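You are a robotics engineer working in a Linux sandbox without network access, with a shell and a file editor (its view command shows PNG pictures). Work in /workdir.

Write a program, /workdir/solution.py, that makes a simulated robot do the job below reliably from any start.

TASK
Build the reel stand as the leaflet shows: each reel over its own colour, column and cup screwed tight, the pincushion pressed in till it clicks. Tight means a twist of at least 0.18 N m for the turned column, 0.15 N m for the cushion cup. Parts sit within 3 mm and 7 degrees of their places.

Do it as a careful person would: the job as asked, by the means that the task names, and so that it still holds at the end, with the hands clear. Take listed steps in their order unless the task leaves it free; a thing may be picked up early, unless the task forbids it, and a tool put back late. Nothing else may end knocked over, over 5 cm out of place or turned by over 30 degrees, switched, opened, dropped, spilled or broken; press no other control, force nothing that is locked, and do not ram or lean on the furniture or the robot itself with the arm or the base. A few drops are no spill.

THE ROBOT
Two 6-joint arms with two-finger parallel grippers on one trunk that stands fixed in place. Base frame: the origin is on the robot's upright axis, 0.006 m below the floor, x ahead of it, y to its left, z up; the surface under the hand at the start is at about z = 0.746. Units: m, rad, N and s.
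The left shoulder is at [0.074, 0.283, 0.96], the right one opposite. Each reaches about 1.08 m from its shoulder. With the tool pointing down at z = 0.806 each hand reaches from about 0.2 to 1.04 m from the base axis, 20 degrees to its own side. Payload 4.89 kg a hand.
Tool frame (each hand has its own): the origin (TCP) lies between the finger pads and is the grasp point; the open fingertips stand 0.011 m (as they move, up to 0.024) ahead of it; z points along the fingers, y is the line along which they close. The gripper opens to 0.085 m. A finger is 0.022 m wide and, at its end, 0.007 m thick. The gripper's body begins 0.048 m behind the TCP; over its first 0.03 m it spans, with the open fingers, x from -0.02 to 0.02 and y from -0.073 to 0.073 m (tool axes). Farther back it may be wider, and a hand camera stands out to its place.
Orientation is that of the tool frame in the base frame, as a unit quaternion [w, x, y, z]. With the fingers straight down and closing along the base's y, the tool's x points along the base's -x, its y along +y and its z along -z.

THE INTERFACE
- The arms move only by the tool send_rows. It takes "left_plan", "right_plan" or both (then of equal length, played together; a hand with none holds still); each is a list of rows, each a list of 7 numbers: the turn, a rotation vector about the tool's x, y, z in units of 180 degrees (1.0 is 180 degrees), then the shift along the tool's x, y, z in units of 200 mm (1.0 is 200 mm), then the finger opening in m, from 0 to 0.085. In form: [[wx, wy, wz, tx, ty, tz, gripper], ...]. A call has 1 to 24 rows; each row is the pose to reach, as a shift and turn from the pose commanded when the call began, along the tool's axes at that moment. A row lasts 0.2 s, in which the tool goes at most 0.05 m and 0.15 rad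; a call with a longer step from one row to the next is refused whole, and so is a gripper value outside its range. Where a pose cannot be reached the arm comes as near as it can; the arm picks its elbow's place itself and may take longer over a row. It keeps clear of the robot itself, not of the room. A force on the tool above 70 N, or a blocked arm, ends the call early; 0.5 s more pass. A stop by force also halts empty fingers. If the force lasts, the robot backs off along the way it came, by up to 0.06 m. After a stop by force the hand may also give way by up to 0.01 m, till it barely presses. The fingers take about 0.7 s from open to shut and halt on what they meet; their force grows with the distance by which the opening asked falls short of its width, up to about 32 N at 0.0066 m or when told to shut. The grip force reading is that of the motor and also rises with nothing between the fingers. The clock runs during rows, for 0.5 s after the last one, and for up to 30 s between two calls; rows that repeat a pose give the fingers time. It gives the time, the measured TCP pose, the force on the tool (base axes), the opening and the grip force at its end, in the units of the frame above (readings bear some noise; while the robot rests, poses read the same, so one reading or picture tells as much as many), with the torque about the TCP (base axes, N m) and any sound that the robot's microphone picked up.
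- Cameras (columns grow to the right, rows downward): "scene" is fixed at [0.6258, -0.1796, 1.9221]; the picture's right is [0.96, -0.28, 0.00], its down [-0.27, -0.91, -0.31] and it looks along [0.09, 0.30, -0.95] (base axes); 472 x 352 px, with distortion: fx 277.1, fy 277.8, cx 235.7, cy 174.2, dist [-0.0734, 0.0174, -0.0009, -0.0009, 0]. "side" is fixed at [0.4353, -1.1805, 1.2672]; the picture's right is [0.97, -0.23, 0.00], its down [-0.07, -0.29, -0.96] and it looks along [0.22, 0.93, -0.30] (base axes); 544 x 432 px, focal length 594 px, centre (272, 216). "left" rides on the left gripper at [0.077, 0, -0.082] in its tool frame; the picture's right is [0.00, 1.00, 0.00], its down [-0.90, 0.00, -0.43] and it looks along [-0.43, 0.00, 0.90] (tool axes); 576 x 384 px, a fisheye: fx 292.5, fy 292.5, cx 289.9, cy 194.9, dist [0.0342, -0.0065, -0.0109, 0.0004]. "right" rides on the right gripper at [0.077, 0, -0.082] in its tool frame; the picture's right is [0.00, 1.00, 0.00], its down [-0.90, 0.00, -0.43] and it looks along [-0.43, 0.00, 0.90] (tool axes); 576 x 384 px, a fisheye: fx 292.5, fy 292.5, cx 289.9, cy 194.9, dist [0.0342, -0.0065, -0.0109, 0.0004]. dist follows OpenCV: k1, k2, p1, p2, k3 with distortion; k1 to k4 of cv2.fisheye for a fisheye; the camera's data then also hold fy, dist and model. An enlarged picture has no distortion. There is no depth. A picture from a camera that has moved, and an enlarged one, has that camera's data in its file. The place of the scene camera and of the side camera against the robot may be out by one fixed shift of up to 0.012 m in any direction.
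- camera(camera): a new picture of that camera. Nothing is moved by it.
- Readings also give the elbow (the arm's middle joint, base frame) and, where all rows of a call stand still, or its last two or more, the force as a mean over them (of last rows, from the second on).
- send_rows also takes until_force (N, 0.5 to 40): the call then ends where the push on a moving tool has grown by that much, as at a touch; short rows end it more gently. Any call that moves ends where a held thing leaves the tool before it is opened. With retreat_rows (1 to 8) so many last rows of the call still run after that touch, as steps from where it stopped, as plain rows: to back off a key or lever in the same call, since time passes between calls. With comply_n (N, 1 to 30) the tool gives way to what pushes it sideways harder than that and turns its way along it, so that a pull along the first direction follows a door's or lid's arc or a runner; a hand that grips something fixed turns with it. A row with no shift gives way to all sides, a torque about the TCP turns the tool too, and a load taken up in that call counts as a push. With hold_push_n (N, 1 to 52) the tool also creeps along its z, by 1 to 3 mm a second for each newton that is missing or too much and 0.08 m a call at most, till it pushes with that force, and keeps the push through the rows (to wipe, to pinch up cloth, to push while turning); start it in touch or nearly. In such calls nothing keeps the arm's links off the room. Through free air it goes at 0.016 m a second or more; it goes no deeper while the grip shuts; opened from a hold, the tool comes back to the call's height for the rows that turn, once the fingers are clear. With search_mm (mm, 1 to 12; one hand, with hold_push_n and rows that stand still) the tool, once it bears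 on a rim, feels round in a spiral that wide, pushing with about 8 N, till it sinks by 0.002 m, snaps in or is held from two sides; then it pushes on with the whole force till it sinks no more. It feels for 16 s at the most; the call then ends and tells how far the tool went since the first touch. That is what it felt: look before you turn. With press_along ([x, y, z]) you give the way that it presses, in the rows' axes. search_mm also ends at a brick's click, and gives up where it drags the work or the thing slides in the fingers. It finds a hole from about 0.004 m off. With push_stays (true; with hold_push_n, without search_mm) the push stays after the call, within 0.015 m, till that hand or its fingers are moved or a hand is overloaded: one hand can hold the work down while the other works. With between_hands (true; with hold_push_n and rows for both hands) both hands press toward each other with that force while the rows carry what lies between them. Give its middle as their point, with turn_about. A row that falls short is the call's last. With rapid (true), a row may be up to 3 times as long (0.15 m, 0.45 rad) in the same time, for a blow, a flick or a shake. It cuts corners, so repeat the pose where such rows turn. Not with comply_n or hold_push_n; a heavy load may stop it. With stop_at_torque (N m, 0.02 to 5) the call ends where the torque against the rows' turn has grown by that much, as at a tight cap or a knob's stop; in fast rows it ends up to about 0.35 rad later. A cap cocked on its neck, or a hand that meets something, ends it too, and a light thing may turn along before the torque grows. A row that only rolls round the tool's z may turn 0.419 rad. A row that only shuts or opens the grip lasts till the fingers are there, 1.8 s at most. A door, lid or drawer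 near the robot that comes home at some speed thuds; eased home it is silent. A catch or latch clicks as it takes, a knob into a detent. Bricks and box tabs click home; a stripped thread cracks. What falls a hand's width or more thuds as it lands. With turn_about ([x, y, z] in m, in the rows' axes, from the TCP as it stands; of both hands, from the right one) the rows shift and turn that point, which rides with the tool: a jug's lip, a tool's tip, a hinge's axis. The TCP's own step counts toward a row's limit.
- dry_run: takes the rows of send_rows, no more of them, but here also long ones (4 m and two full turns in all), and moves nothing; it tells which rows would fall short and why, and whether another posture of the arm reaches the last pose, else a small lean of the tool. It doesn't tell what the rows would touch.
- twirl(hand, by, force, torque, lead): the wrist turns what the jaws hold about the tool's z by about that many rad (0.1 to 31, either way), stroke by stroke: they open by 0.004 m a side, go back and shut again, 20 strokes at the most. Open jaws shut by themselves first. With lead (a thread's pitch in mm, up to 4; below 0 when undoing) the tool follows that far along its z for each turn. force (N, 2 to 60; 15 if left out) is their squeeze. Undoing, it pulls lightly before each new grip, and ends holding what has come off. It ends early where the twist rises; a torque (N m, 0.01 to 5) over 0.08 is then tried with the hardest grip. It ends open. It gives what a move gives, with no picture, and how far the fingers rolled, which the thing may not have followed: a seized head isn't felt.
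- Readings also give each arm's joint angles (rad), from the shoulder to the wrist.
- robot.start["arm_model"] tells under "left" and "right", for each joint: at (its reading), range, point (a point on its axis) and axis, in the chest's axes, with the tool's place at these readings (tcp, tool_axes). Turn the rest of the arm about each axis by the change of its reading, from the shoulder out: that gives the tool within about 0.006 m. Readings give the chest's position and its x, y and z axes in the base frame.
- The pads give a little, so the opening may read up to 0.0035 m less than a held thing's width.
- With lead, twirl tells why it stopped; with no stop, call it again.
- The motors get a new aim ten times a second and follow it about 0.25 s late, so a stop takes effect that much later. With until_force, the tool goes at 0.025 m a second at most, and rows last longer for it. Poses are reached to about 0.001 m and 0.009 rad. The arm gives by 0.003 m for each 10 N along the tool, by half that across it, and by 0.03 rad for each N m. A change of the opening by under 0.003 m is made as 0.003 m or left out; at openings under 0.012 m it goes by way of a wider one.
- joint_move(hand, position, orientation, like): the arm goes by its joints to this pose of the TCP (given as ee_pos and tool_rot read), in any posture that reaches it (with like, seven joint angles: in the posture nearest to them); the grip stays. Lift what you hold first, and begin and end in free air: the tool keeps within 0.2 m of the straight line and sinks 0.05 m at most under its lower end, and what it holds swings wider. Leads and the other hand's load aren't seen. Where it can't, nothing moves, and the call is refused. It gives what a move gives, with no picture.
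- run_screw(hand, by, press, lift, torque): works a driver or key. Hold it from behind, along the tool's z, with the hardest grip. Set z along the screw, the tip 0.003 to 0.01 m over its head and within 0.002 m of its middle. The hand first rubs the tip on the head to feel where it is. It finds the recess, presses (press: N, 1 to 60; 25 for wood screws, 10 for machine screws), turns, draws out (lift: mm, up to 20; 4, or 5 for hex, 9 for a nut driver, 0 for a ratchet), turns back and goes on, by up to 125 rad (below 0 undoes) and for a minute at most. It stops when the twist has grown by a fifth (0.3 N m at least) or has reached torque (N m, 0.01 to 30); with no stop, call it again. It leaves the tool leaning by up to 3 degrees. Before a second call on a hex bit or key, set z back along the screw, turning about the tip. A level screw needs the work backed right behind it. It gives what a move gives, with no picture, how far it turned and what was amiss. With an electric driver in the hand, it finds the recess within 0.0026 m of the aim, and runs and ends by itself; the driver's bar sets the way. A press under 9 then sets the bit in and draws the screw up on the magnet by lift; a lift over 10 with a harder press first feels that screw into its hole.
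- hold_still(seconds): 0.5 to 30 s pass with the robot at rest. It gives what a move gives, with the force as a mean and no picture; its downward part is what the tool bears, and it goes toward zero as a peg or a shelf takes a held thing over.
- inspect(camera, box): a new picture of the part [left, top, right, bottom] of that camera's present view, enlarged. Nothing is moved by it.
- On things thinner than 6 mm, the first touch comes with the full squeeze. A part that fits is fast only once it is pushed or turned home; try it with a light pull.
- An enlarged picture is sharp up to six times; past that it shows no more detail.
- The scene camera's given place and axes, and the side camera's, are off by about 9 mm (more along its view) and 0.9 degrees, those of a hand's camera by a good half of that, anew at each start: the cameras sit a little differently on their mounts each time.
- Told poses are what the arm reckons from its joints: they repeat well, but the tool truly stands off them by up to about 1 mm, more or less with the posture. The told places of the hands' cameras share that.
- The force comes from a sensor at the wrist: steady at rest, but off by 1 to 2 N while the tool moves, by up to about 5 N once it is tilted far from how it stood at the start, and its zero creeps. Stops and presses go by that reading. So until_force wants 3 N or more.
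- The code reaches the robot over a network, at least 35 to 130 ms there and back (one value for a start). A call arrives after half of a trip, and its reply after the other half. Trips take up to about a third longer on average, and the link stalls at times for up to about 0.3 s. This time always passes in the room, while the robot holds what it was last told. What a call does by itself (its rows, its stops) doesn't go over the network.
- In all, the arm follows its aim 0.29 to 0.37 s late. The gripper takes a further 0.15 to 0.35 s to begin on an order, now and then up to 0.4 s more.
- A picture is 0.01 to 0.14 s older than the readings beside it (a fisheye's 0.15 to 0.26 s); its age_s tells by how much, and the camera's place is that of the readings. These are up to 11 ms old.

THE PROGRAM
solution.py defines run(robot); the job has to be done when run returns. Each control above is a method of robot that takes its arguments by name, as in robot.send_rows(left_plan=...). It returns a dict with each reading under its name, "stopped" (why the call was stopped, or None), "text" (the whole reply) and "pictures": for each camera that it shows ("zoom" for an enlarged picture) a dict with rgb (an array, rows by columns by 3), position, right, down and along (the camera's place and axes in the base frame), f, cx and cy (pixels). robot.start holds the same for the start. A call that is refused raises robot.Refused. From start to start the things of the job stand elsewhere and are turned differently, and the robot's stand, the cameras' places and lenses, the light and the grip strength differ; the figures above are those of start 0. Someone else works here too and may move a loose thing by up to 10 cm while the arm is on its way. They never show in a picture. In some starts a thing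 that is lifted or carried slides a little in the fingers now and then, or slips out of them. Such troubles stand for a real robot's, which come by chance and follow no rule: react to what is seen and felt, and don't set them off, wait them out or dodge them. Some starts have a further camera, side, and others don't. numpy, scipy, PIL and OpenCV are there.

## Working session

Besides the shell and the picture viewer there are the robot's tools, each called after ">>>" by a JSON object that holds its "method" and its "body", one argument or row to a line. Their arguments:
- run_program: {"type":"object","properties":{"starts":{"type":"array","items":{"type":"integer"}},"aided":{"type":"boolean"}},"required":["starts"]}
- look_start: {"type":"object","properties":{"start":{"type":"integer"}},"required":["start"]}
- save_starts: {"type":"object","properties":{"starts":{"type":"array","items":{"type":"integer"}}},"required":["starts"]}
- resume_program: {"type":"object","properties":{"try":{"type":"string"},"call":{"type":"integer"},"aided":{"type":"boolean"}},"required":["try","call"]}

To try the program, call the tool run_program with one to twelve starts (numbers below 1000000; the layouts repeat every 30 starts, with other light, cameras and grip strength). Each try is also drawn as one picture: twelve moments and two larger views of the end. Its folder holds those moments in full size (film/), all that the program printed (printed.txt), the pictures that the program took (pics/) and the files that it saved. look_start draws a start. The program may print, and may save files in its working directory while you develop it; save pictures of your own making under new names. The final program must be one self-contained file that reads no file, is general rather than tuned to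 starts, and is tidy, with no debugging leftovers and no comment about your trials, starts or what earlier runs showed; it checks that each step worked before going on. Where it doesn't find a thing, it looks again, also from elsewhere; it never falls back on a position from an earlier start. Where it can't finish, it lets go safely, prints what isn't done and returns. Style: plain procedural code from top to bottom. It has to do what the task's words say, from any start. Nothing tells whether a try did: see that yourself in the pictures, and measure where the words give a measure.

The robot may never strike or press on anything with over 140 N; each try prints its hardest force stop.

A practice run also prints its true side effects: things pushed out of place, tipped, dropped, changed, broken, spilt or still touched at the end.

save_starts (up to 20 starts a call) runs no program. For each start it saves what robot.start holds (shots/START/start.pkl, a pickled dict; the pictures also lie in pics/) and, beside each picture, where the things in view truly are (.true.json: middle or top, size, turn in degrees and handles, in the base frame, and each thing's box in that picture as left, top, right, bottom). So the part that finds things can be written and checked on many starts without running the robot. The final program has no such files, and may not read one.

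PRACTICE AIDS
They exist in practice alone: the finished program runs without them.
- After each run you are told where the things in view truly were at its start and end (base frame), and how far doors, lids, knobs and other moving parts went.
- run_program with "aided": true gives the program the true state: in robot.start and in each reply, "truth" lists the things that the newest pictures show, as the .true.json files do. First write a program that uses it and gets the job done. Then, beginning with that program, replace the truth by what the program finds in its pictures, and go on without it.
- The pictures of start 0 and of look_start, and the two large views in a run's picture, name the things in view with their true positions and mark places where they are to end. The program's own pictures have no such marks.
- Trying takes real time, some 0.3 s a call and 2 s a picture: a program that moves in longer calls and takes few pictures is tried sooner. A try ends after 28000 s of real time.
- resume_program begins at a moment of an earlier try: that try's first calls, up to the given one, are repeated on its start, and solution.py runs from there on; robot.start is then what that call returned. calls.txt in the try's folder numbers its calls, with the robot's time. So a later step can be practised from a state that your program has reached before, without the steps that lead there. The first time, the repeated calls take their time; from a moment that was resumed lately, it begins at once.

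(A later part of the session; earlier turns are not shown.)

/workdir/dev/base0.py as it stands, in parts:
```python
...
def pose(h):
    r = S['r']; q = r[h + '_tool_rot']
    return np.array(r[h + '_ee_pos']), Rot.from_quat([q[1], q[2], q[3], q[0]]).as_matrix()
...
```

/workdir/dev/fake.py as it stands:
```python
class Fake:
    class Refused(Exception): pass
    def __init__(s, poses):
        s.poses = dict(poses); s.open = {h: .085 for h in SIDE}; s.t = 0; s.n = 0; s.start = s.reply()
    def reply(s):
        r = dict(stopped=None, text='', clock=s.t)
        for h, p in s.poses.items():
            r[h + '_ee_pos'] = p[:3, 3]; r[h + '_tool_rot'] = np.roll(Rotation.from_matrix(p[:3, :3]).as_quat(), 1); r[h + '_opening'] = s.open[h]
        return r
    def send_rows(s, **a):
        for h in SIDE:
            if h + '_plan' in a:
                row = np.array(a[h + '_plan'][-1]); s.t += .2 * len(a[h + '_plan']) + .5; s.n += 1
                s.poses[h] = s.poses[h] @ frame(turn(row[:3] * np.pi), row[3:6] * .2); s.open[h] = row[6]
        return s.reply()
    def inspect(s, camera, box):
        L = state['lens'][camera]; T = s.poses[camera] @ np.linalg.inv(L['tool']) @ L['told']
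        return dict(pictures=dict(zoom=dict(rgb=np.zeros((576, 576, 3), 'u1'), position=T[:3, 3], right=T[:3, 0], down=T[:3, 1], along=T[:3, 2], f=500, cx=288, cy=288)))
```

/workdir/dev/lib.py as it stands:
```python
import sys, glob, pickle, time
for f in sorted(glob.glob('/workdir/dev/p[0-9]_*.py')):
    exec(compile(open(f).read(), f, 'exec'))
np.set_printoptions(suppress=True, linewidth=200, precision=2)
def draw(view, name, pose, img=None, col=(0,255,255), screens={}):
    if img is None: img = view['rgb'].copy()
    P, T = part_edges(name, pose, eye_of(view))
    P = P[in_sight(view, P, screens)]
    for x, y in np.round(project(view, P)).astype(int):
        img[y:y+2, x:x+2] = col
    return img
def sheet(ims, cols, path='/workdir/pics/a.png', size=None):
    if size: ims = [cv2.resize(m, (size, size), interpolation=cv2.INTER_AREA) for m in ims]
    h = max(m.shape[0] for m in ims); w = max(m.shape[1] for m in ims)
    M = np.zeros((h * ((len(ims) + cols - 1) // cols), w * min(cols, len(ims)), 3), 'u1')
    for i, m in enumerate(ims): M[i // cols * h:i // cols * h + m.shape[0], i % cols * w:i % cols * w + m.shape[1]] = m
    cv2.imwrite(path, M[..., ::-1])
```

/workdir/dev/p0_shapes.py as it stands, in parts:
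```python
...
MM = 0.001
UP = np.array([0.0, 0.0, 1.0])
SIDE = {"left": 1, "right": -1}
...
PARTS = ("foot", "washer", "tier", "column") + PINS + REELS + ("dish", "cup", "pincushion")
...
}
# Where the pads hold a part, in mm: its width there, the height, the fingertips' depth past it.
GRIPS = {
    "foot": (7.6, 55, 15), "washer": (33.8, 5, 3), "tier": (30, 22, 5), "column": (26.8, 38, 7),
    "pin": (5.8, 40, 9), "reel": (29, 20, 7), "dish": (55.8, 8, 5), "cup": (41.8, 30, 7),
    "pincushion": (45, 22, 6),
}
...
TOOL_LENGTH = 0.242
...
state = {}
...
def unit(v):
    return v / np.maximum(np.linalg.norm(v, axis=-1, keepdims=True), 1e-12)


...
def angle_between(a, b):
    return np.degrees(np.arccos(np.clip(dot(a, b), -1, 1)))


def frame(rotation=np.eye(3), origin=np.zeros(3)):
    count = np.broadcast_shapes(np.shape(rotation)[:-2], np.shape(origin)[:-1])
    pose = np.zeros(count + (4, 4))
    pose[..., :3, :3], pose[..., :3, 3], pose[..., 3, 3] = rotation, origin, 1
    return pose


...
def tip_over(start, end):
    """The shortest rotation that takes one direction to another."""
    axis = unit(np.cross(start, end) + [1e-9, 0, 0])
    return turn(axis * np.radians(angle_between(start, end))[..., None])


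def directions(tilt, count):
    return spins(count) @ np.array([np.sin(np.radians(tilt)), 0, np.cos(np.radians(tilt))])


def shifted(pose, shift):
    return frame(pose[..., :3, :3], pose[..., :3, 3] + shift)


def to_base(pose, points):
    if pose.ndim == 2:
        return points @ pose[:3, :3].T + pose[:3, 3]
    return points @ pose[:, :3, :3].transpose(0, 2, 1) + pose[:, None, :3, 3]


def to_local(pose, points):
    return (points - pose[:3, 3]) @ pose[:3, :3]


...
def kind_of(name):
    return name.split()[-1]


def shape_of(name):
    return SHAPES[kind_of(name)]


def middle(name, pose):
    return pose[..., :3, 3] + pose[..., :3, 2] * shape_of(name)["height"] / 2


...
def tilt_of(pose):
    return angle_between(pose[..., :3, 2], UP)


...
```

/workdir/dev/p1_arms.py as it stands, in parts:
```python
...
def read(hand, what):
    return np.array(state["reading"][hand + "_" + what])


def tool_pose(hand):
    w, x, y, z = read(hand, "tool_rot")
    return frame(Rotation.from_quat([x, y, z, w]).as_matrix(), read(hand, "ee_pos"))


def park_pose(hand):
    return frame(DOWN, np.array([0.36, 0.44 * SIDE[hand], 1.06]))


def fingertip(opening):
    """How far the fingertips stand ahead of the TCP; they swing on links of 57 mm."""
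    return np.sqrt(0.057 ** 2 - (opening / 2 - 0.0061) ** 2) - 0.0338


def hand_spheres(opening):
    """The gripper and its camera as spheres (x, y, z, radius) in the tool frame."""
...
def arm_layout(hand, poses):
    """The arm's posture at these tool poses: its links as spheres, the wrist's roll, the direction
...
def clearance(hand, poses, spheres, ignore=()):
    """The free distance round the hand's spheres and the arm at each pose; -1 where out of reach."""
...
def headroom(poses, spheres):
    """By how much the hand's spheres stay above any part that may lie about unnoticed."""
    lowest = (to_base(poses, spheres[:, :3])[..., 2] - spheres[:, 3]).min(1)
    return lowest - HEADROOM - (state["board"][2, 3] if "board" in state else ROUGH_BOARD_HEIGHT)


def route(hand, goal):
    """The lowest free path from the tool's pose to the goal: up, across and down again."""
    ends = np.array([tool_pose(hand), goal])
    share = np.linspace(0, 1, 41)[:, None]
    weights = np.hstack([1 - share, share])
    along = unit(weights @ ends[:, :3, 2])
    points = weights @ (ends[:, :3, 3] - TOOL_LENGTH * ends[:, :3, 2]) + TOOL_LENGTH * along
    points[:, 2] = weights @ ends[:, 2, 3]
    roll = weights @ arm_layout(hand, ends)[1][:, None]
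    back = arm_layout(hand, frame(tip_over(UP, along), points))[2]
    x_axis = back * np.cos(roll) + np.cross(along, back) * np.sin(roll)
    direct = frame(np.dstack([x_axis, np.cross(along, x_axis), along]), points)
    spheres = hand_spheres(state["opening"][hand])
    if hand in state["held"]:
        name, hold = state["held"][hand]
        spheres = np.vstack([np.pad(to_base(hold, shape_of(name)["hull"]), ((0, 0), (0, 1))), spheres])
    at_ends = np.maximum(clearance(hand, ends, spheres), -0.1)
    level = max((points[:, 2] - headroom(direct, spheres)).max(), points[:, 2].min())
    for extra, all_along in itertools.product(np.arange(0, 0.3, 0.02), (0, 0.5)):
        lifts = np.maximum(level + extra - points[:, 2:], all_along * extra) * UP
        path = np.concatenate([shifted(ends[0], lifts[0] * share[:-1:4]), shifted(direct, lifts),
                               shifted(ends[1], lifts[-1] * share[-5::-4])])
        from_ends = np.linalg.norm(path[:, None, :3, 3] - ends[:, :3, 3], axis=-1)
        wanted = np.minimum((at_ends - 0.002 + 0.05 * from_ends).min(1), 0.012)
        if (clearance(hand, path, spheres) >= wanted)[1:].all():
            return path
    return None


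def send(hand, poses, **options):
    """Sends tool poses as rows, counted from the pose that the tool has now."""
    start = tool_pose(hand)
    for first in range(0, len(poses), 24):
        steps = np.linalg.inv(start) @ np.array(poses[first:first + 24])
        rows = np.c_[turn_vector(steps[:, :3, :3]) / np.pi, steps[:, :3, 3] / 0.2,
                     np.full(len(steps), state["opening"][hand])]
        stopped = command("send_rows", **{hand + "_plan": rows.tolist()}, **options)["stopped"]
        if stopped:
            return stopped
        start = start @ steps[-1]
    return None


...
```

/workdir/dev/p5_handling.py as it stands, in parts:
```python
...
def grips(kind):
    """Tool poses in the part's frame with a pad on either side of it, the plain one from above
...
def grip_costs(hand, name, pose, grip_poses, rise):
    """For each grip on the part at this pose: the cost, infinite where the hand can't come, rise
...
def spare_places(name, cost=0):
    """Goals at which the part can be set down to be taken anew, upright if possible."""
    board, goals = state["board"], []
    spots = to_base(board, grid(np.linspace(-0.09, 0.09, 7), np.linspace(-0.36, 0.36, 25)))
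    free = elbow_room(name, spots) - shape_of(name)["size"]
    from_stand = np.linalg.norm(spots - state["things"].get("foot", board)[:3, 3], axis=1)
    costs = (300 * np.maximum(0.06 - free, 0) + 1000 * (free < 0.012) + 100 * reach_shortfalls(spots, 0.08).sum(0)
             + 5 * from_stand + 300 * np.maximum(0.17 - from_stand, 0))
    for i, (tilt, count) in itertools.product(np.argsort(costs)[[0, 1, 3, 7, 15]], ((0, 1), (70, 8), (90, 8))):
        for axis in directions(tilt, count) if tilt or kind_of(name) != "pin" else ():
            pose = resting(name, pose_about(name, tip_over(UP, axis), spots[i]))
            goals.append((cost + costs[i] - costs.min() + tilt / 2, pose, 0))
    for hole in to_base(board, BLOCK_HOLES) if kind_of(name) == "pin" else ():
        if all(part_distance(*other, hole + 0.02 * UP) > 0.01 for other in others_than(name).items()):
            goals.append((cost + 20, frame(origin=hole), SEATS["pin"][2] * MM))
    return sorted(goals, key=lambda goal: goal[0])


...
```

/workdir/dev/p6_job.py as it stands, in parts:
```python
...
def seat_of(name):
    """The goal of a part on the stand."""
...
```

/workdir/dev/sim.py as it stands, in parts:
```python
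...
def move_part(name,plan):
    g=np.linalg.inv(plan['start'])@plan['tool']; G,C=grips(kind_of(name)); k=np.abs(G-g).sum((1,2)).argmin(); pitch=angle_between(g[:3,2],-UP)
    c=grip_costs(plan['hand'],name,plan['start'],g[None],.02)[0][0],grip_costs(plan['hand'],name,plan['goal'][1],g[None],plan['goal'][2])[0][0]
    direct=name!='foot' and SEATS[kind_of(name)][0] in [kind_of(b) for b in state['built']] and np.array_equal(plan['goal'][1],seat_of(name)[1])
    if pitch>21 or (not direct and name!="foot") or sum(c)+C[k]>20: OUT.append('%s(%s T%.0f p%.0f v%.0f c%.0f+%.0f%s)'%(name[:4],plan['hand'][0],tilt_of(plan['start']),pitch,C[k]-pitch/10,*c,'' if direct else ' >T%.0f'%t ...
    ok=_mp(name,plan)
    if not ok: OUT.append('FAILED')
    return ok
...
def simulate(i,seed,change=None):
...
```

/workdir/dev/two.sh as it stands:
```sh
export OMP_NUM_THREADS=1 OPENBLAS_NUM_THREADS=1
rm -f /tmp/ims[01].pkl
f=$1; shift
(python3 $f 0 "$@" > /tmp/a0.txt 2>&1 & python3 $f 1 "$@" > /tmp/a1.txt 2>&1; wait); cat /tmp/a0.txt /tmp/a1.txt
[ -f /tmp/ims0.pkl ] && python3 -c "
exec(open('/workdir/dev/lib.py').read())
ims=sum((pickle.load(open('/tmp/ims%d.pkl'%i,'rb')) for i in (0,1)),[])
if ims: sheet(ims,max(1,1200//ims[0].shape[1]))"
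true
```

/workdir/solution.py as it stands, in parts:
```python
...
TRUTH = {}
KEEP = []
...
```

```bash
cd /workdir && python3 - <<'EOF'
s=open('dev/p1_arms.py').read()
a=s.index('def route('); b=s.index('def send(')
s=s[:a]+'''def sweep(hand, ends, detour, uprighting):
    """Poses from one end to the other with the wrist going straight and rolling evenly, save that
    the middle is shifted by the detour and the tool is turned toward upright there."""
    share = np.linspace(0, 1, 41)[:, None]
    weights, bulge = np.hstack([1 - share, share]), 1 - (2 * share - 1) ** 4
    along = unit(weights @ ends[:, :3, 2] - uprighting * bulge * UP)
    points = weights @ (ends[:, :3, 3] - TOOL_LENGTH * ends[:, :3, 2]) + TOOL_LENGTH * along
    points[:, 2] = weights @ ends[:, 2, 3]
    points += bulge * detour
    roll = weights @ arm_layout(hand, ends)[1][:, None]
    back = arm_layout(hand, frame(tip_over(UP, along), points))[2]
    x_axis = back * np.cos(roll) + np.cross(along, back) * np.sin(roll)
    return frame(np.dstack([x_axis, np.cross(along, x_axis), along]), points)


def paths(hand, ends, spheres):
    """Ever higher paths between two poses: up, across and down, or in an arc drawn in toward the arm."""
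    share = np.linspace(0, 0.9, 10)[:, None]
    inward = unit((park_pose(hand) - ends.mean(0))[:3, 3] * [1, 1, 0])
    for extra, (top, whole, arc, uprighting) in itertools.product(
            np.arange(0, 0.3, 0.02), ((1, 0, 0, 0), (1, 0.5, 0, 0), (0, 0, 1, 0), (0, 0, 1, 1))):
        across = sweep(hand, ends, arc * extra * (UP + inward), uprighting)
        heights = across[:, 2, 3]
        level = max((heights - headroom(across, spheres)).max() - arc * extra, heights.min()) + top * extra
        lifts = np.maximum(level - heights, whole * extra)[:, None] * UP
        yield np.concatenate([shifted(ends[0], lifts[0] * share), shifted(across, lifts),
                              shifted(ends[1], lifts[-1] * share[::-1])])


def route(hand, goal):
    """The first free path from the tool's pose to the goal, or None."""
    ends, spheres = np.array([tool_pose(hand), goal]), hand_spheres(state["opening"][hand])
    if hand in state["held"]:
        name, hold = state["held"][hand]
        load = np.pad(to_base(hold, shape_of(name)["hull"]), ((0, 0), (0, 1)))
        spheres = np.vstack([load, hand_spheres(GRIPS[kind_of(name)][0] * MM)])
    at_ends = clearance(hand, ends, spheres)
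    for margin in (0.012, 0.004):
        for path in paths(hand, ends, spheres):
            from_ends = np.linalg.norm(path[:, None, :3, 3] - ends[:, :3, 3], axis=-1)
            wanted = np.where(from_ends > 0.04, margin, at_ends - 0.002 + 0.05 * from_ends).min(1)
            if (clearance(hand, path, spheres) >= np.minimum(wanted, margin)).all():
                return path
    return None


'''+s[b:]
open('dev/p1_arms.py','w').write(s)
s=open('dev/p5_handling.py').read()
s=s.replace('''    for i, (tilt, count) in itertools.product(np.argsort(costs)[[0, 1, 3, 7, 15]], ((0, 1), (70, 8), (90, 8))):
        for axis in directions(tilt, count) if tilt or kind_of(name) != "pin" else ():
''','''    for i, tilt in itertools.product(np.argsort(costs)[[0, 1, 3, 7, 15]], SET_DOWN_TILTS.get(kind_of(name), [0])):
        for axis in directions(tilt, 8 if tilt else 1):
''')
open('dev/p5_handling.py','w').write(s)
s=open('dev/p0_shapes.py').read()
s=s.replace('''# Where the pads hold''','''SET_DOWN_TILTS = {"column": (0, 91), "pin": (95,), "reel": (0, 90), "dish": (0, 70), "cup": (0, 70, 90),
                  "pincushion": (0, 69, 90)}
# Where the pads hold''')
open('dev/p0_shapes.py','w').write(s)
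EOF
sed -i 's/if pitch>21 or (not direct and name!="foot") or sum(c)+C\[k\]>20/if (not direct and name!="foot") or 35<sum(c)+C[k]<1e9/' dev/sim.py
cat > dev/x_debug.py <<'EOF'


import pickle, time, traceback
np.set_printoptions(suppress=True, linewidth=200, precision=1)
LOG = open('log.txt', 'w'); TRUTH = {}; NOTES = []; KEEP = []
def log(*a):
    print('[%d %.0f]' % (Proxy.n, state['reading']['clock']), *a, file=LOG, flush=True)
def note(s): NOTES.append('%s@%d' % (s, Proxy.n)); log('NOTE', s)
class Proxy:
    n = 0
    def __init__(s, robot):
        s.r = robot; s.start = robot.start; s.Refused = robot.Refused; s.note(robot.start)
    def note(s, r):
        for k in set(t['name'] for t in r.get('truth') or []):
            TRUTH[k.split()[-1]] = [t for t in r['truth'] if t['name'] == k]
    def __getattr__(s, tool):
        def call(**a):
            try: r = getattr(s.r, tool)(**a)
            except s.Refused as e: note('REFUSED'); log(tool, str(e)[:300]); raise
            Proxy.n += 1; s.note(r); state['reading'] = r
            opts = {k: v for k, v in a.items() if not k.endswith('_plan') and k not in ('seconds', 'hand', 'press_along')}
            if r['stopped'] or 'heard' in r['text'] or (opts and tool not in ('inspect', 'camera')):
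                h = a.get('hand') or ('left' if 'left_plan' in a else 'right' if 'right_plan' in a else state['working'])
                extra = ' | '.join(l for l in r['text'].split('\n') if l.strip() and not l.startswith(('left_', 'right_', 'chest', 'clock', 'truth', 'left joints', 'right joints', 'stops so far')))
                extra = re.sub(r'; the commanded pose[^|]*|stopped in row \d+( \(\w+ hand\))?: ', '', extra).replace('the force on the tool changed by as much as was asked', 'touch')
                log('     ', tool[:5], *opts.values(), 'p', np.array(r[h + '_ee_pos']) * 1e3, 'F', np.array(r[h + '_wrist_force']), 'o', r[h + '_opening'], 'STOP' * bool(r['stopped']), extra[:500])
                if r['stopped'] and not opts: note('STOP:' + extra[:28])
                for snd in re.findall('heard: (.*)', r['text']):
                    if 'snap' not in snd: note(snd[:20])
            return r
        return call
def err(name, pose):
    if kind_of(name) not in TRUTH: return 'at %s tilt %.1f' % (middle(name, pose) * 1e3, tilt_of(pose))
    t = min(TRUTH[kind_of(name)], key=lambda t: np.linalg.norm(middle(name, pose) - t['centre']))
    return 'at %s err %s tilt %.1f/%s' % ((middle(name, pose) * 1e3).round(), (middle(name, pose) - t['centre']) * 1e3, tilt_of(pose), t.get('tilt'))
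def snapshot():
    return {k: (v.copy() if hasattr(v, 'copy') else v) for k, v in state.items() if k not in ('robot', 'reading', 'lens')}
def wrap(name, before=None, after=None):
    f = globals()[name]
    def g(*a, **k):
        b = before(*a, **k) if before else None
        r = f(*a, **k)
        if after: after(r, b, *a, **k)
        return r
    globals()[name] = g
LAST = {}
def a_enlarge(r, b, *a):
    for v in r: KEEP.append(dict(n=Proxy.n, state=snapshot(), truth=dict(TRUTH), view=dict(v, blurred={}, rgb=cv2.imencode('.jpg', v['rgb'], [1, 95])[1])))
wrap('enlarge', after=a_enlarge)
wrap('refit', after=lambda r, b, name, *a, **k: LAST.setdefault(name, []).append(r[0]))
wrap('fit', after=lambda r, b, name, *a, **k: LAST.setdefault('fit', []).append(r[1]))
def clear(*a): LAST.clear()
def a_examine(r, b, name, hands):
    log('examine', name, state['working'], '%.2f' % max(LAST.get(name, [0])), err(name, state['things'][name]))
    if not r: note('unseen ' + name)
wrap('examine', clear, a_examine)
def off(n): return (state['things'][n] - seat_of(n)[1])[:3, 3] * 1e3 if n != 'foot' else ''
def a_check(r, b, hand):
    n = state['built'][-1]
    log('stand', hand, ' '.join('%02.0f' % (100 * LAST.get(k, [0])[-1]) for k in state['built']), n, 'off', off(n), err(n, state['things'][n]), 'moved', (state['things']['foot'] - b)[:3, 3] * 1e3)
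    if n not in r: note('notonstand ' + n)
wrap('check_stand', lambda h: clear() or state['things']['foot'], a_check)
def a_hold(r, b, hand):
    name, hold = state['held'][hand]; d = (middle(name, hold) - middle(name, b)) * 1e3; a = angle_between(hold[:3, 2], b[:3, 2])
    log('  hold', r, ' '.join('%.2f' % q[0] for q in LAST.get('fit', [])), 'o', read(hand, 'opening'), 'moved', d, '%.1f' % a, err(name, tool_pose(hand) @ hold))
    if not r: note('lost ' + name)
    elif np.linalg.norm(d) > 3.5 or a > 7: note('slid %s %.0f %.0f' % (name, np.linalg.norm(d), a))
wrap('measure_hold', lambda h: clear() or state['held'][h][1], a_hold)
def b_move(name, plan):
    g = np.linalg.inv(plan['start']) @ plan['tool']; w, h, _ = np.array(GRIPS[kind_of(name)]) * MM
    log('move', name, plan['hand'], 'pitch %.0f lean %.0f' % (angle_between(g[:3, 2], -UP), angle_between(plan['tool'][:3, 2], -UP)), 'pad', (to_local(g, h * UP) - fingertip(w) * UP)[::2] * 1e3, 'to', plan['goal'][1][:3, 3] * 1e3, 'T%.0f' % tilt_of(plan['goal'][1]), 'entry', plan['goal'][2])
wrap('move_part', b_move, lambda r, b, name, plan: r or note('movefail ' + name))
wrap('reach_round', clear, lambda r, b, hand, name, tool: log('  reach', r, ['%.2f' % q[0] for q in LAST.get('fit', [])], (tool_pose(hand) - tool)[:3, 3] * 1e3))
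def a_lower(r, b, hand, goal, entry):
    log('  lower', r, ((tool_pose(hand) @ state['held'][hand][1]) - goal)[:3, 3] * 1e3)
    if not r: note('lowerfail ' + state['held'][hand][0])
wrap('lower', after=a_lower)
wrap('route', after=lambda r, b, *a: r is None and log('  noroute'))
wrap('calibrate', clear, lambda r, b, hand: log('calibrate', hand, r, (LAST.get('fit', [0])[-1] * 100), err('foot', state['things']['foot'])))
wrap('seek', after=lambda r, b, name: note('seek %s %s' % (name, r)))
wrap('make_room', after=lambda r, b, name: note('room %s %s' % (name, r)))
def a_stock(r, b, *a):
    log('stock', 'missing', [n for n in PARTS if n not in state['things']], 'new', ' '.join('%s%sT%.0f' % (n[:4], (to_local(state['board'], middle(n, p))[:2] * 100).round().astype(int), tilt_of(p)) for n, p in state['things'].items() if b.get(n) is not p))
wrap('take_stock', lambda *a: dict(state['things']), a_stock)
def b_build(name):
    log('BUILD', name); pickle.dump(dict(snapshot(), lens=state['lens']), open('state%d.pkl' % Proxy.n, 'wb'))
wrap('build', b_build)
_run = run
def run(robot):
    try: _run(Proxy(robot))
    except Exception: print(traceback.format_exc()[-600:])
    print('; '.join(NOTES)[:600])
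    pickle.dump(KEEP, open('keep.pkl', 'wb'))
EOF
cat > dev/build.sh <<'EOF'
cd /workdir; cat dev/p[0-9]_*.py dev/x_debug.py "$@" > solution.py
EOF
bash dev/build.sh; df -h /workdir | tail -1; timeout 570 bash dev/two.sh dev/sim.py 11 18 29 7 20 21 26 5 | sort -n | cut -c1-330
```

```text
/dev/vda        252G  3.9G   78G   5% /
5 840s cpu28 colu(r T91 p100 v20 cinf+2 >T91)
7 389s cpu15 colu(r T91 p90 v0 c2+5 >T91) colu(r T91 p90 v0 c3+3 >T91) colu(r T91 p90 v0 c3+3 >T91) colu(r T91 p90 v0 c3+3 >T91) colu(r T91 p90 v0 c3+3 >T91) colu(r T91 p90 v0 c3+3 >T91) colu(r T91 p90 v0 c3+3 >T91) colu(r T91 p90 v0 c3+3 >T91) colu(r T91 p90 v0 c3+3 >T91) colu(r T91 p90 v0 c3+3 >T91) colu(r T91 p90 v0 c3+3 >T91
11 780s cpu32 
18 404s cpu14 colu(l T91 p90 v0 c2+3 >T91) colu(l T91 p90 v0 c2+2 >T91) colu(l T91 p90 v0 c2+2 >T91) colu(l T91 p90 v0 c2+2 >T91) colu(l T91 p90 v0 c2+2 >T91) colu(l T91 p90 v0 c2+2 >T91) colu(l T91 p90 v0 c2+2 >T91) colu(l T91 p90 v0 c2+2 >T91) colu(l T91 p90 v0 c2+2 >T91) colu(l T91 p90 v0 c2+2 >T91) colu(l T91 p90 v0 c2+2 >T9
20 408s cpu14 colu(l T91 p90 v0 c7+3 >T91) colu(l T91 p90 v0 c2+2 >T91) colu(l T91 p90 v0 c2+2 >T91) colu(l T91 p90 v0 c2+2 >T91) colu(l T91 p90 v0 c2+2 >T91) colu(l T91 p90 v0 c2+2 >T91) colu(l T91 p90 v0 c2+2 >T91) colu(l T91 p90 v0 c2+2 >T91) colu(l T91 p90 v0 c2+2 >T91) colu(l T91 p90 v0 c2+2 >T91) colu(l T91 p90 v0 c2+2 >T9
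21 829s cpu40 colu(l T91 p90 v0 c4+5 >T91) pinc(l T180 p130 v0 c8+7 >T69)
26 368s cpu14 wash(r T34 p20 v20 c8+7) colu(l T91 p90 v0 c4+2 >T91) colu(l T91 p90 v0 c2+2 >T91) colu(l T91 p90 v0 c2+2 >T91) colu(l T91 p90 v0 c2+2 >T91) colu(l T91 p90 v0 c2+2 >T91) colu(l T91 p90 v0 c2+2 >T91) colu(l T91 p90 v0 c2+2 >T91) colu(l T91 p90 v0 c2+2 >T91) colu(l T91 p90 v0 c2+2 >T91) colu(l T91 p90 v0 c2+2 >T91) c
29 805s cpu36 
```

```bash
cd /workdir && cat > /tmp/s2.py <<'EOF'
exec(open('/workdir/dev/sim.py').read())
class Stop(Exception): pass
_b=build
def build(n):
    if n=='column': raise Stop
    return _b(n)
for i in [(7,20),(18,6)][int(sys.argv[1])]:
    try: simulate(i,i)
    except Stop: pass
    n='column'; goal=seat_of(n); sp=[g for g in spare_places(n) if tilt_of(g[1])>10][:8]; G,C=grips(n); line='%d at %s axis %s'%(i,sp[0][1][:2,3],W[n][:2,2])
    for h in SIDE:
        pl=grip_costs(h,n,goal[1],G,goal[2])[0]
        line+=' %s '%h+' '.join('%.0f'%(grip_costs(h,n,g[1],G,.02)[0]+C+pl).min() for g in sp)
    print(line)
EOF
bash dev/two.sh /tmp/s2.py
```

```text
7 at [ 0.8  -0.01] axis [0.98 0.21] left inf 30 22 21 21 23 inf inf right inf inf 37 22 21 21 22 30
20 at [0.79 0.12] axis [0.85 0.53] left inf 23 22 22 21 22 22 inf right inf inf inf 37 23 23 22 inf
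18 at [0.84 0.04] axis [ 0.96 -0.28] left inf 34 22 23 25 22 inf inf right inf inf inf 32 24 22 22 inf
6 at [0.77 0.13] axis [-0.28 -0.96] left inf 21 22 21 20 21 22 inf right inf inf inf 40 29 26 26 36
```

```bash
cd /workdir && sed -i 's|goals.append((cost + costs\[i\] - costs.min() + tilt / 2, pose, 0))|goals.append((cost + costs[i] - costs.min() + 0.7 * tilt + 18 * axis[0], pose, 0))|; s|can be set down to be taken anew, upright if possible."""|can be set down to be taken anew: upright if possible, else with its\n    top toward the robot."""|' dev/p5_handling.py && bash dev/build.sh && timeout 570 bash dev/two.sh dev/sim.py 18 7 20 26 | sort -n | cut -c1-330
```

```text
7 807s cpu36 colu(r T91 p90 v0 c2+6 >T91)
18 859s cpu34 colu(l T91 p90 v0 c2+9 >T91) pinc(l T180 p120 v-0 c11+6 >T69)
20 848s cpu37 colu(l T91 p90 v0 c8+3 >T91)
26 815s cpu33 wash(r T34 p20 v20 c8+7) colu(l T91 p90 v0 c6+2 >T91)
```

>>> {"method": "run_program", "body": {
  "starts": [120,8,122,149],
  "aided": true
}}

```text
start 120: the program ran to its end; ended at 6 s after 3 calls; force stops 0; side effects: none; picture: runs/016_start120/film.png
truly, at the start (base frame, m): iron foot middle [0.868, 0.067, 0.794], turned 41.0 degrees; brass washer middle [0.706, 0.289, 0.763], turned 89.0 degrees; reel tier middle [0.821, 0.394, 0.773], turned -82.0 degrees; button dish middle [0.601, 0.433, 0.755], turned 66.0 degrees; reel pin middle [0.891, -0.065, 0.787], turned -82.0 degrees; cotton reel middle [0.836, -0.2, 0.776], turned 166.0 degrees; reel pin middle [0.941, -0.058, 0.787], turned -82.0 degrees; cotton reel middle [0.763, -0.287, 0.776], turned 144.0 degrees; reel pin middle [0.898, -0.115, 0.787], turned -82.0 degrees; cotton reel middle [0.943, -0.297, 0.776], turned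 -80.0 degrees; reel pin middle [0.948, -0.108, 0.787], turned -82.0 degrees; cotton reel middle [0.766, -0.094, 0.776], turned 138.0 degrees; turned column middle [0.915, 0.188, 0.772], turned -91.0 degrees; cushion cup middle [0.692, 0.456, 0.777], turned 24.0 degrees; velvet pincushion middle [0.637, 0.185, 0.769], turned -36.0 degrees; grey work board middle [0.825, 0.082, 0.76], turned -82.0 degrees
truly, at the end (base frame, m): iron foot middle [0.868, 0.067, 0.794], turned 41.0 degrees; brass washer middle [0.706, 0.289, 0.763], turned 89.0 degrees; reel tier middle [0.821, 0.394, 0.773], turned -82.0 degrees; button dish middle [0.601, 0.433, 0.755], turned 66.0 degrees; reel pin middle [0.891, -0.065, 0.787], turned -82.0 degrees; cotton reel middle [0.836, -0.2, 0.776], turned 166.0 degrees; reel pin middle [0.941, -0.058, 0.787], turned -82.0 degrees; cotton reel middle [0.763, -0.287, 0.776], turned 144.0 degrees; reel pin middle [0.898, -0.115, 0.787], turned -82.0 degrees; cotton reel middle [0.943, -0.297, 0.776], turned -80.0 degrees; reel pin middle [0.948, -0.108, 0.787], turned -82.0 degrees; cotton reel middle [0.766, -0.094, 0.776], turned 138.0 degrees; turned column middle [0.915, 0.188, 0.772], turned -91.0 degrees; cushion cup middle [0.692, 0.456, 0.777], turned 24.0 degrees; velvet pincushion middle [0.637, 0.185, 0.769], turned -36.0 degrees
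ant)
             ~~~~^^^^^^^^^^^^^^^^^^^^^^^^^^^^^^^^^
  File "solution.py", line 644, in look
    cost = (np.repeat(price, 12) + effort(hand, poses) + strain(hand, poses)
                                   ~~~~~~^^^^^^^^^^^^^
  File "solution.py", line 621, in effort
    now = tool_pose(hand)
  File "solution.py", line 327, in tool_pose
    w, x, y, z = read(hand, "tool_rot")
                 ~~~~^^^^^^^^^^^^^^^^^^
  File "solution.py", line 323, in read
    return np.array(state["reading"][hand + "_" + what])
                    ~~~~~~~~~~~~~~~~^^^^^^^^^^^^^^^^^^^
KeyError: 'left_tool_rot'

start 8: the program ran to its end; ended at 6 s after 3 calls; force stops 0; side effects: none; picture: runs/016_start8/film.png
truly, at the start (base frame, m): iron foot middle [0.395, -0.003, 0.79], turned -100.0 degrees; brass washer middle [0.37, 0.217, 0.749], turned 48.0 degrees; reel tier middle [0.603, 0.389, 0.769], turned -126.0 degrees; button dish middle [0.408, 0.305, 0.761], turned -164.0 degrees; reel pin middle [0.547, -0.158, 0.783], turned -93.0 degrees; cotton reel middle [0.454, -0.41, 0.772], turned -55.0 degrees; reel pin middle [0.597, -0.161, 0.783], turned -93.0 degrees; cotton reel middle [0.372, -0.229, 0.772], turned -72.0 degrees; reel pin middle [0.544, -0.208, 0.783], turned -93.0 degrees; cotton reel middle [0.394, -0.297, 0.772], turned 78.0 degrees; reel pin middle [0.594, -0.21, 0.783], turned -93.0 degrees; cotton reel middle [0.554, -0.311, 0.772], turned 24.0 degrees; turned column middle [0.482, 0.161, 0.768], turned 154.0 degrees; cushion cup middle [0.424, 0.447, 0.763], turned 13.0 degrees; velvet pincushion middle [0.522, -0.442, 0.762], turned -88.0 degrees; yellow long-sleeved top middle [0.762, -0.191, 0.774], its own corners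 (two of the hem, then the upper outer ends) [[0.723, -0.269, 0.746], [0.688, -0.126, 0.748], [0.761, -0.095, 0.755], [0.782, -0.189, 0.748]], the middle of its top edge [0.803, -0.166, 0.769], 17% lying open
truly, at the end (base frame, m): iron foot middle [0.395, -0.003, 0.79], turned -100.0 degrees; brass washer middle [0.37, 0.217, 0.749], turned 48.0 degrees; reel tier middle [0.603, 0.389, 0.769], turned -126.0 degrees; button dish middle [0.408, 0.305, 0.761], turned -164.0 degrees; reel pin middle [0.547, -0.158, 0.783], turned -93.0 degrees; cotton reel middle [0.454, -0.41, 0.772], turned -55.0 degrees; reel pin middle [0.597, -0.161, 0.783], turned -93.0 degrees; cotton reel middle [0.372, -0.229, 0.772], turned -72.0 degrees; reel pin middle [0.544, -0.208, 0.783], turned -93.0 degrees; cotton reel middle [0.394, -0.297, 0.772], turned 78.0 degrees; reel pin middle [0.594, -0.21, 0.783], turned -93.0 degrees; cotton reel middle [0.554, -0.311, 0.772], turned 24.0 degrees; turned column middle [0.482, 0.161, 0.768], turned 154.0 degrees; cushion cup middle [0.424, 0.447, 0.763], turned 13.0 degrees; velvet pincushion middle [0.522, -0.442, 0.762], turned -88.0 degrees
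ant)
             ~~~~^^^^^^^^^^^^^^^^^^^^^^^^^^^^^^^^^
  File "solution.py", line 644, in look
    cost = (np.repeat(price, 12) + effort(hand, poses) + strain(hand, poses)
                                   ~~~~~~^^^^^^^^^^^^^
  File "solution.py", line 621, in effort
    now = tool_pose(hand)
  File "solution.py", line 327, in tool_pose
    w, x, y, z = read(hand, "tool_rot")
                 ~~~~^^^^^^^^^^^^^^^^^^
  File "solution.py", line 323, in read
    return np.array(state["reading"][hand + "_" + what])
                    ~~~~~~~~~~~~~~~~^^^^^^^^^^^^^^^^^^^
KeyError: 'left_tool_rot'

start 122: the program ran to its end; ended at 6 s after 3 calls; force stops 0; side effects: none; picture: runs/016_start122/film.png
truly, at the start (base frame, m): iron foot middle [0.616, 0.08, 0.792], turned -133.0 degrees; brass washer middle [0.755, 0.224, 0.76], turned -115.0 degrees; reel tier middle [0.704, 0.511, 0.767], turned 103.0 degrees; button dish middle [0.604, 0.365, 0.762], turned -131.0 degrees; reel pin middle [0.805, -0.088, 0.785], turned -87.0 degrees; cotton reel middle [0.763, -0.217, 0.773], turned -97.0 degrees; reel pin middle [0.855, -0.085, 0.785], turned -87.0 degrees; cotton reel middle [0.932, -0.136, 0.763], turned 83.0 degrees; reel pin middle [0.808, -0.138, 0.785], turned -87.0 degrees; cotton reel middle [0.728, -0.164, 0.773], turned -32.0 degrees; reel pin middle [0.858, -0.135, 0.785], turned -87.0 degrees; cotton reel middle [0.846, -0.044, 0.773], turned 94.0 degrees; turned column middle [0.586, 0.27, 0.764], turned -124.0 degrees; cushion cup middle [0.559, 0.48, 0.764], turned 173.0 degrees; velvet pincushion middle [0.711, -0.428, 0.764], turned 149.0 degrees; grey work board middle [0.751, 0.064, 0.757], turned -87.0 degrees
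truly, at the end (base frame, m): iron foot middle [0.616, 0.08, 0.792], turned -133.0 degrees; brass washer middle [0.755, 0.224, 0.76], turned -115.0 degrees; reel tier middle [0.704, 0.511, 0.767], turned 103.0 degrees; button dish middle [0.604, 0.365, 0.762], turned -131.0 degrees; reel pin middle [0.805, -0.088, 0.785], turned -87.0 degrees; cotton reel middle [0.763, -0.217, 0.773], turned -97.0 degrees; reel pin middle [0.855, -0.085, 0.785], turned -87.0 degrees; cotton reel middle [0.932, -0.136, 0.763], turned 83.0 degrees; reel pin middle [0.808, -0.138, 0.785], turned -87.0 degrees; cotton reel middle [0.728, -0.164, 0.773], turned -32.0 degrees; reel pin middle [0.858, -0.135, 0.785], turned -87.0 degrees; cotton reel middle [0.846, -0.044, 0.773], turned 94.0 degrees; turned column middle [0.586, 0.27, 0.764], turned -124.0 degrees; cushion cup middle [0.559, 0.48, 0.764], turned 173.0 degrees; velvet pincushion middle [0.711, -0.428, 0.764], turned 149.0 degrees
ant)
             ~~~~^^^^^^^^^^^^^^^^^^^^^^^^^^^^^^^^^
  File "solution.py", line 644, in look
    cost = (np.repeat(price, 12) + effort(hand, poses) + strain(hand, poses)
                                   ~~~~~~^^^^^^^^^^^^^
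  File "solution.py", line 621, in effort
    now = tool_pose(hand)
  File "solution.py", line 327, in tool_pose
    w, x, y, z = read(hand, "tool_rot")
                 ~~~~^^^^^^^^^^^^^^^^^^
  File "solution.py", line 323, in read
    return np.array(state["reading"][hand + "_" + what])
                    ~~~~~~~~~~~~~~~~^^^^^^^^^^^^^^^^^^^
KeyError: 'left_tool_rot'

start 149: the program ran to its end; ended at 6 s after 3 calls; force stops 0; side effects: none; picture: runs/016_start149/film.png
truly, at the start (base frame, m): iron foot middle [0.493, 0.116, 0.783], turned 67.0 degrees; brass washer middle [0.731, 0.246, 0.753], turned 103.0 degrees; reel tier middle [0.796, 0.405, 0.763], turned 76.0 degrees; button dish middle [0.611, 0.381, 0.755], turned 49.0 degrees; reel pin middle [0.637, -0.088, 0.778], turned -105.0 degrees; cotton reel middle [0.552, -0.229, 0.766], turned -154.0 degrees; reel pin middle [0.685, -0.101, 0.778], turned -105.0 degrees; cotton reel middle [0.403, -0.319, 0.76], turned 91.0 degrees; reel pin middle [0.624, -0.137, 0.778], turned -105.0 degrees; cotton reel middle [0.58, -0.382, 0.754], turned -14.0 degrees; reel pin middle [0.673, -0.149, 0.778], turned -105.0 degrees; cotton reel middle [0.734, -0.209, 0.754], turned 72.0 degrees; turned column middle [0.822, 0.198, 0.757], turned 5.0 degrees; cushion cup middle [0.687, 0.516, 0.757], turned 136.0 degrees; velvet pincushion middle [0.508, -0.312, 0.767], turned -19.0 degrees; folded blue top middle [0.758, -0.435, 0.778], turned -103.0 degrees
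truly, at the end (base frame, m): iron foot middle [0.493, 0.116, 0.783], turned 67.0 degrees; brass washer middle [0.731, 0.246, 0.753], turned 103.0 degrees; reel tier middle [0.796, 0.405, 0.763], turned 76.0 degrees; button dish middle [0.611, 0.381, 0.755], turned 49.0 degrees; reel pin middle [0.637, -0.088, 0.778], turned -105.0 degrees; cotton reel middle [0.552, -0.229, 0.766], turned -154.0 degrees; reel pin middle [0.685, -0.101, 0.778], turned -105.0 degrees; cotton reel middle [0.403, -0.319, 0.76], turned 91.0 degrees; reel pin middle [0.624, -0.137, 0.778], turned -105.0 degrees; cotton reel middle [0.58, -0.382, 0.754], turned -14.0 degrees; reel pin middle [0.673, -0.149, 0.778], turned -105.0 degrees; cotton reel middle [0.734, -0.209, 0.754], turned 72.0 degrees; turned column middle [0.822, 0.198, 0.757], turned 5.0 degrees; cushion cup middle [0.687, 0.516, 0.757], turned 136.0 degrees; velvet pincushion middle [0.508, -0.312, 0.767], turned -19.0 degrees
ant)
             ~~~~^^^^^^^^^^^^^^^^^^^^^^^^^^^^^^^^^
  File "solution.py", line 644, in look
    cost = (np.repeat(price, 12) + effort(hand, poses) + strain(hand, poses)
                                   ~~~~~~^^^^^^^^^^^^^
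  File "solution.py", line 621, in effort
    now = tool_pose(hand)
  File "solution.py", line 327, in tool_pose
    w, x, y, z = read(hand, "tool_rot")
                 ~~~~^^^^^^^^^^^^^^^^^^
  File "solution.py", line 323, in read
    return np.array(state["reading"][hand + "_" + what])
                    ~~~~~~~~~~~~~~~~^^^^^^^^^^^^^^^^^^^
KeyError: 'left_tool_rot'
```

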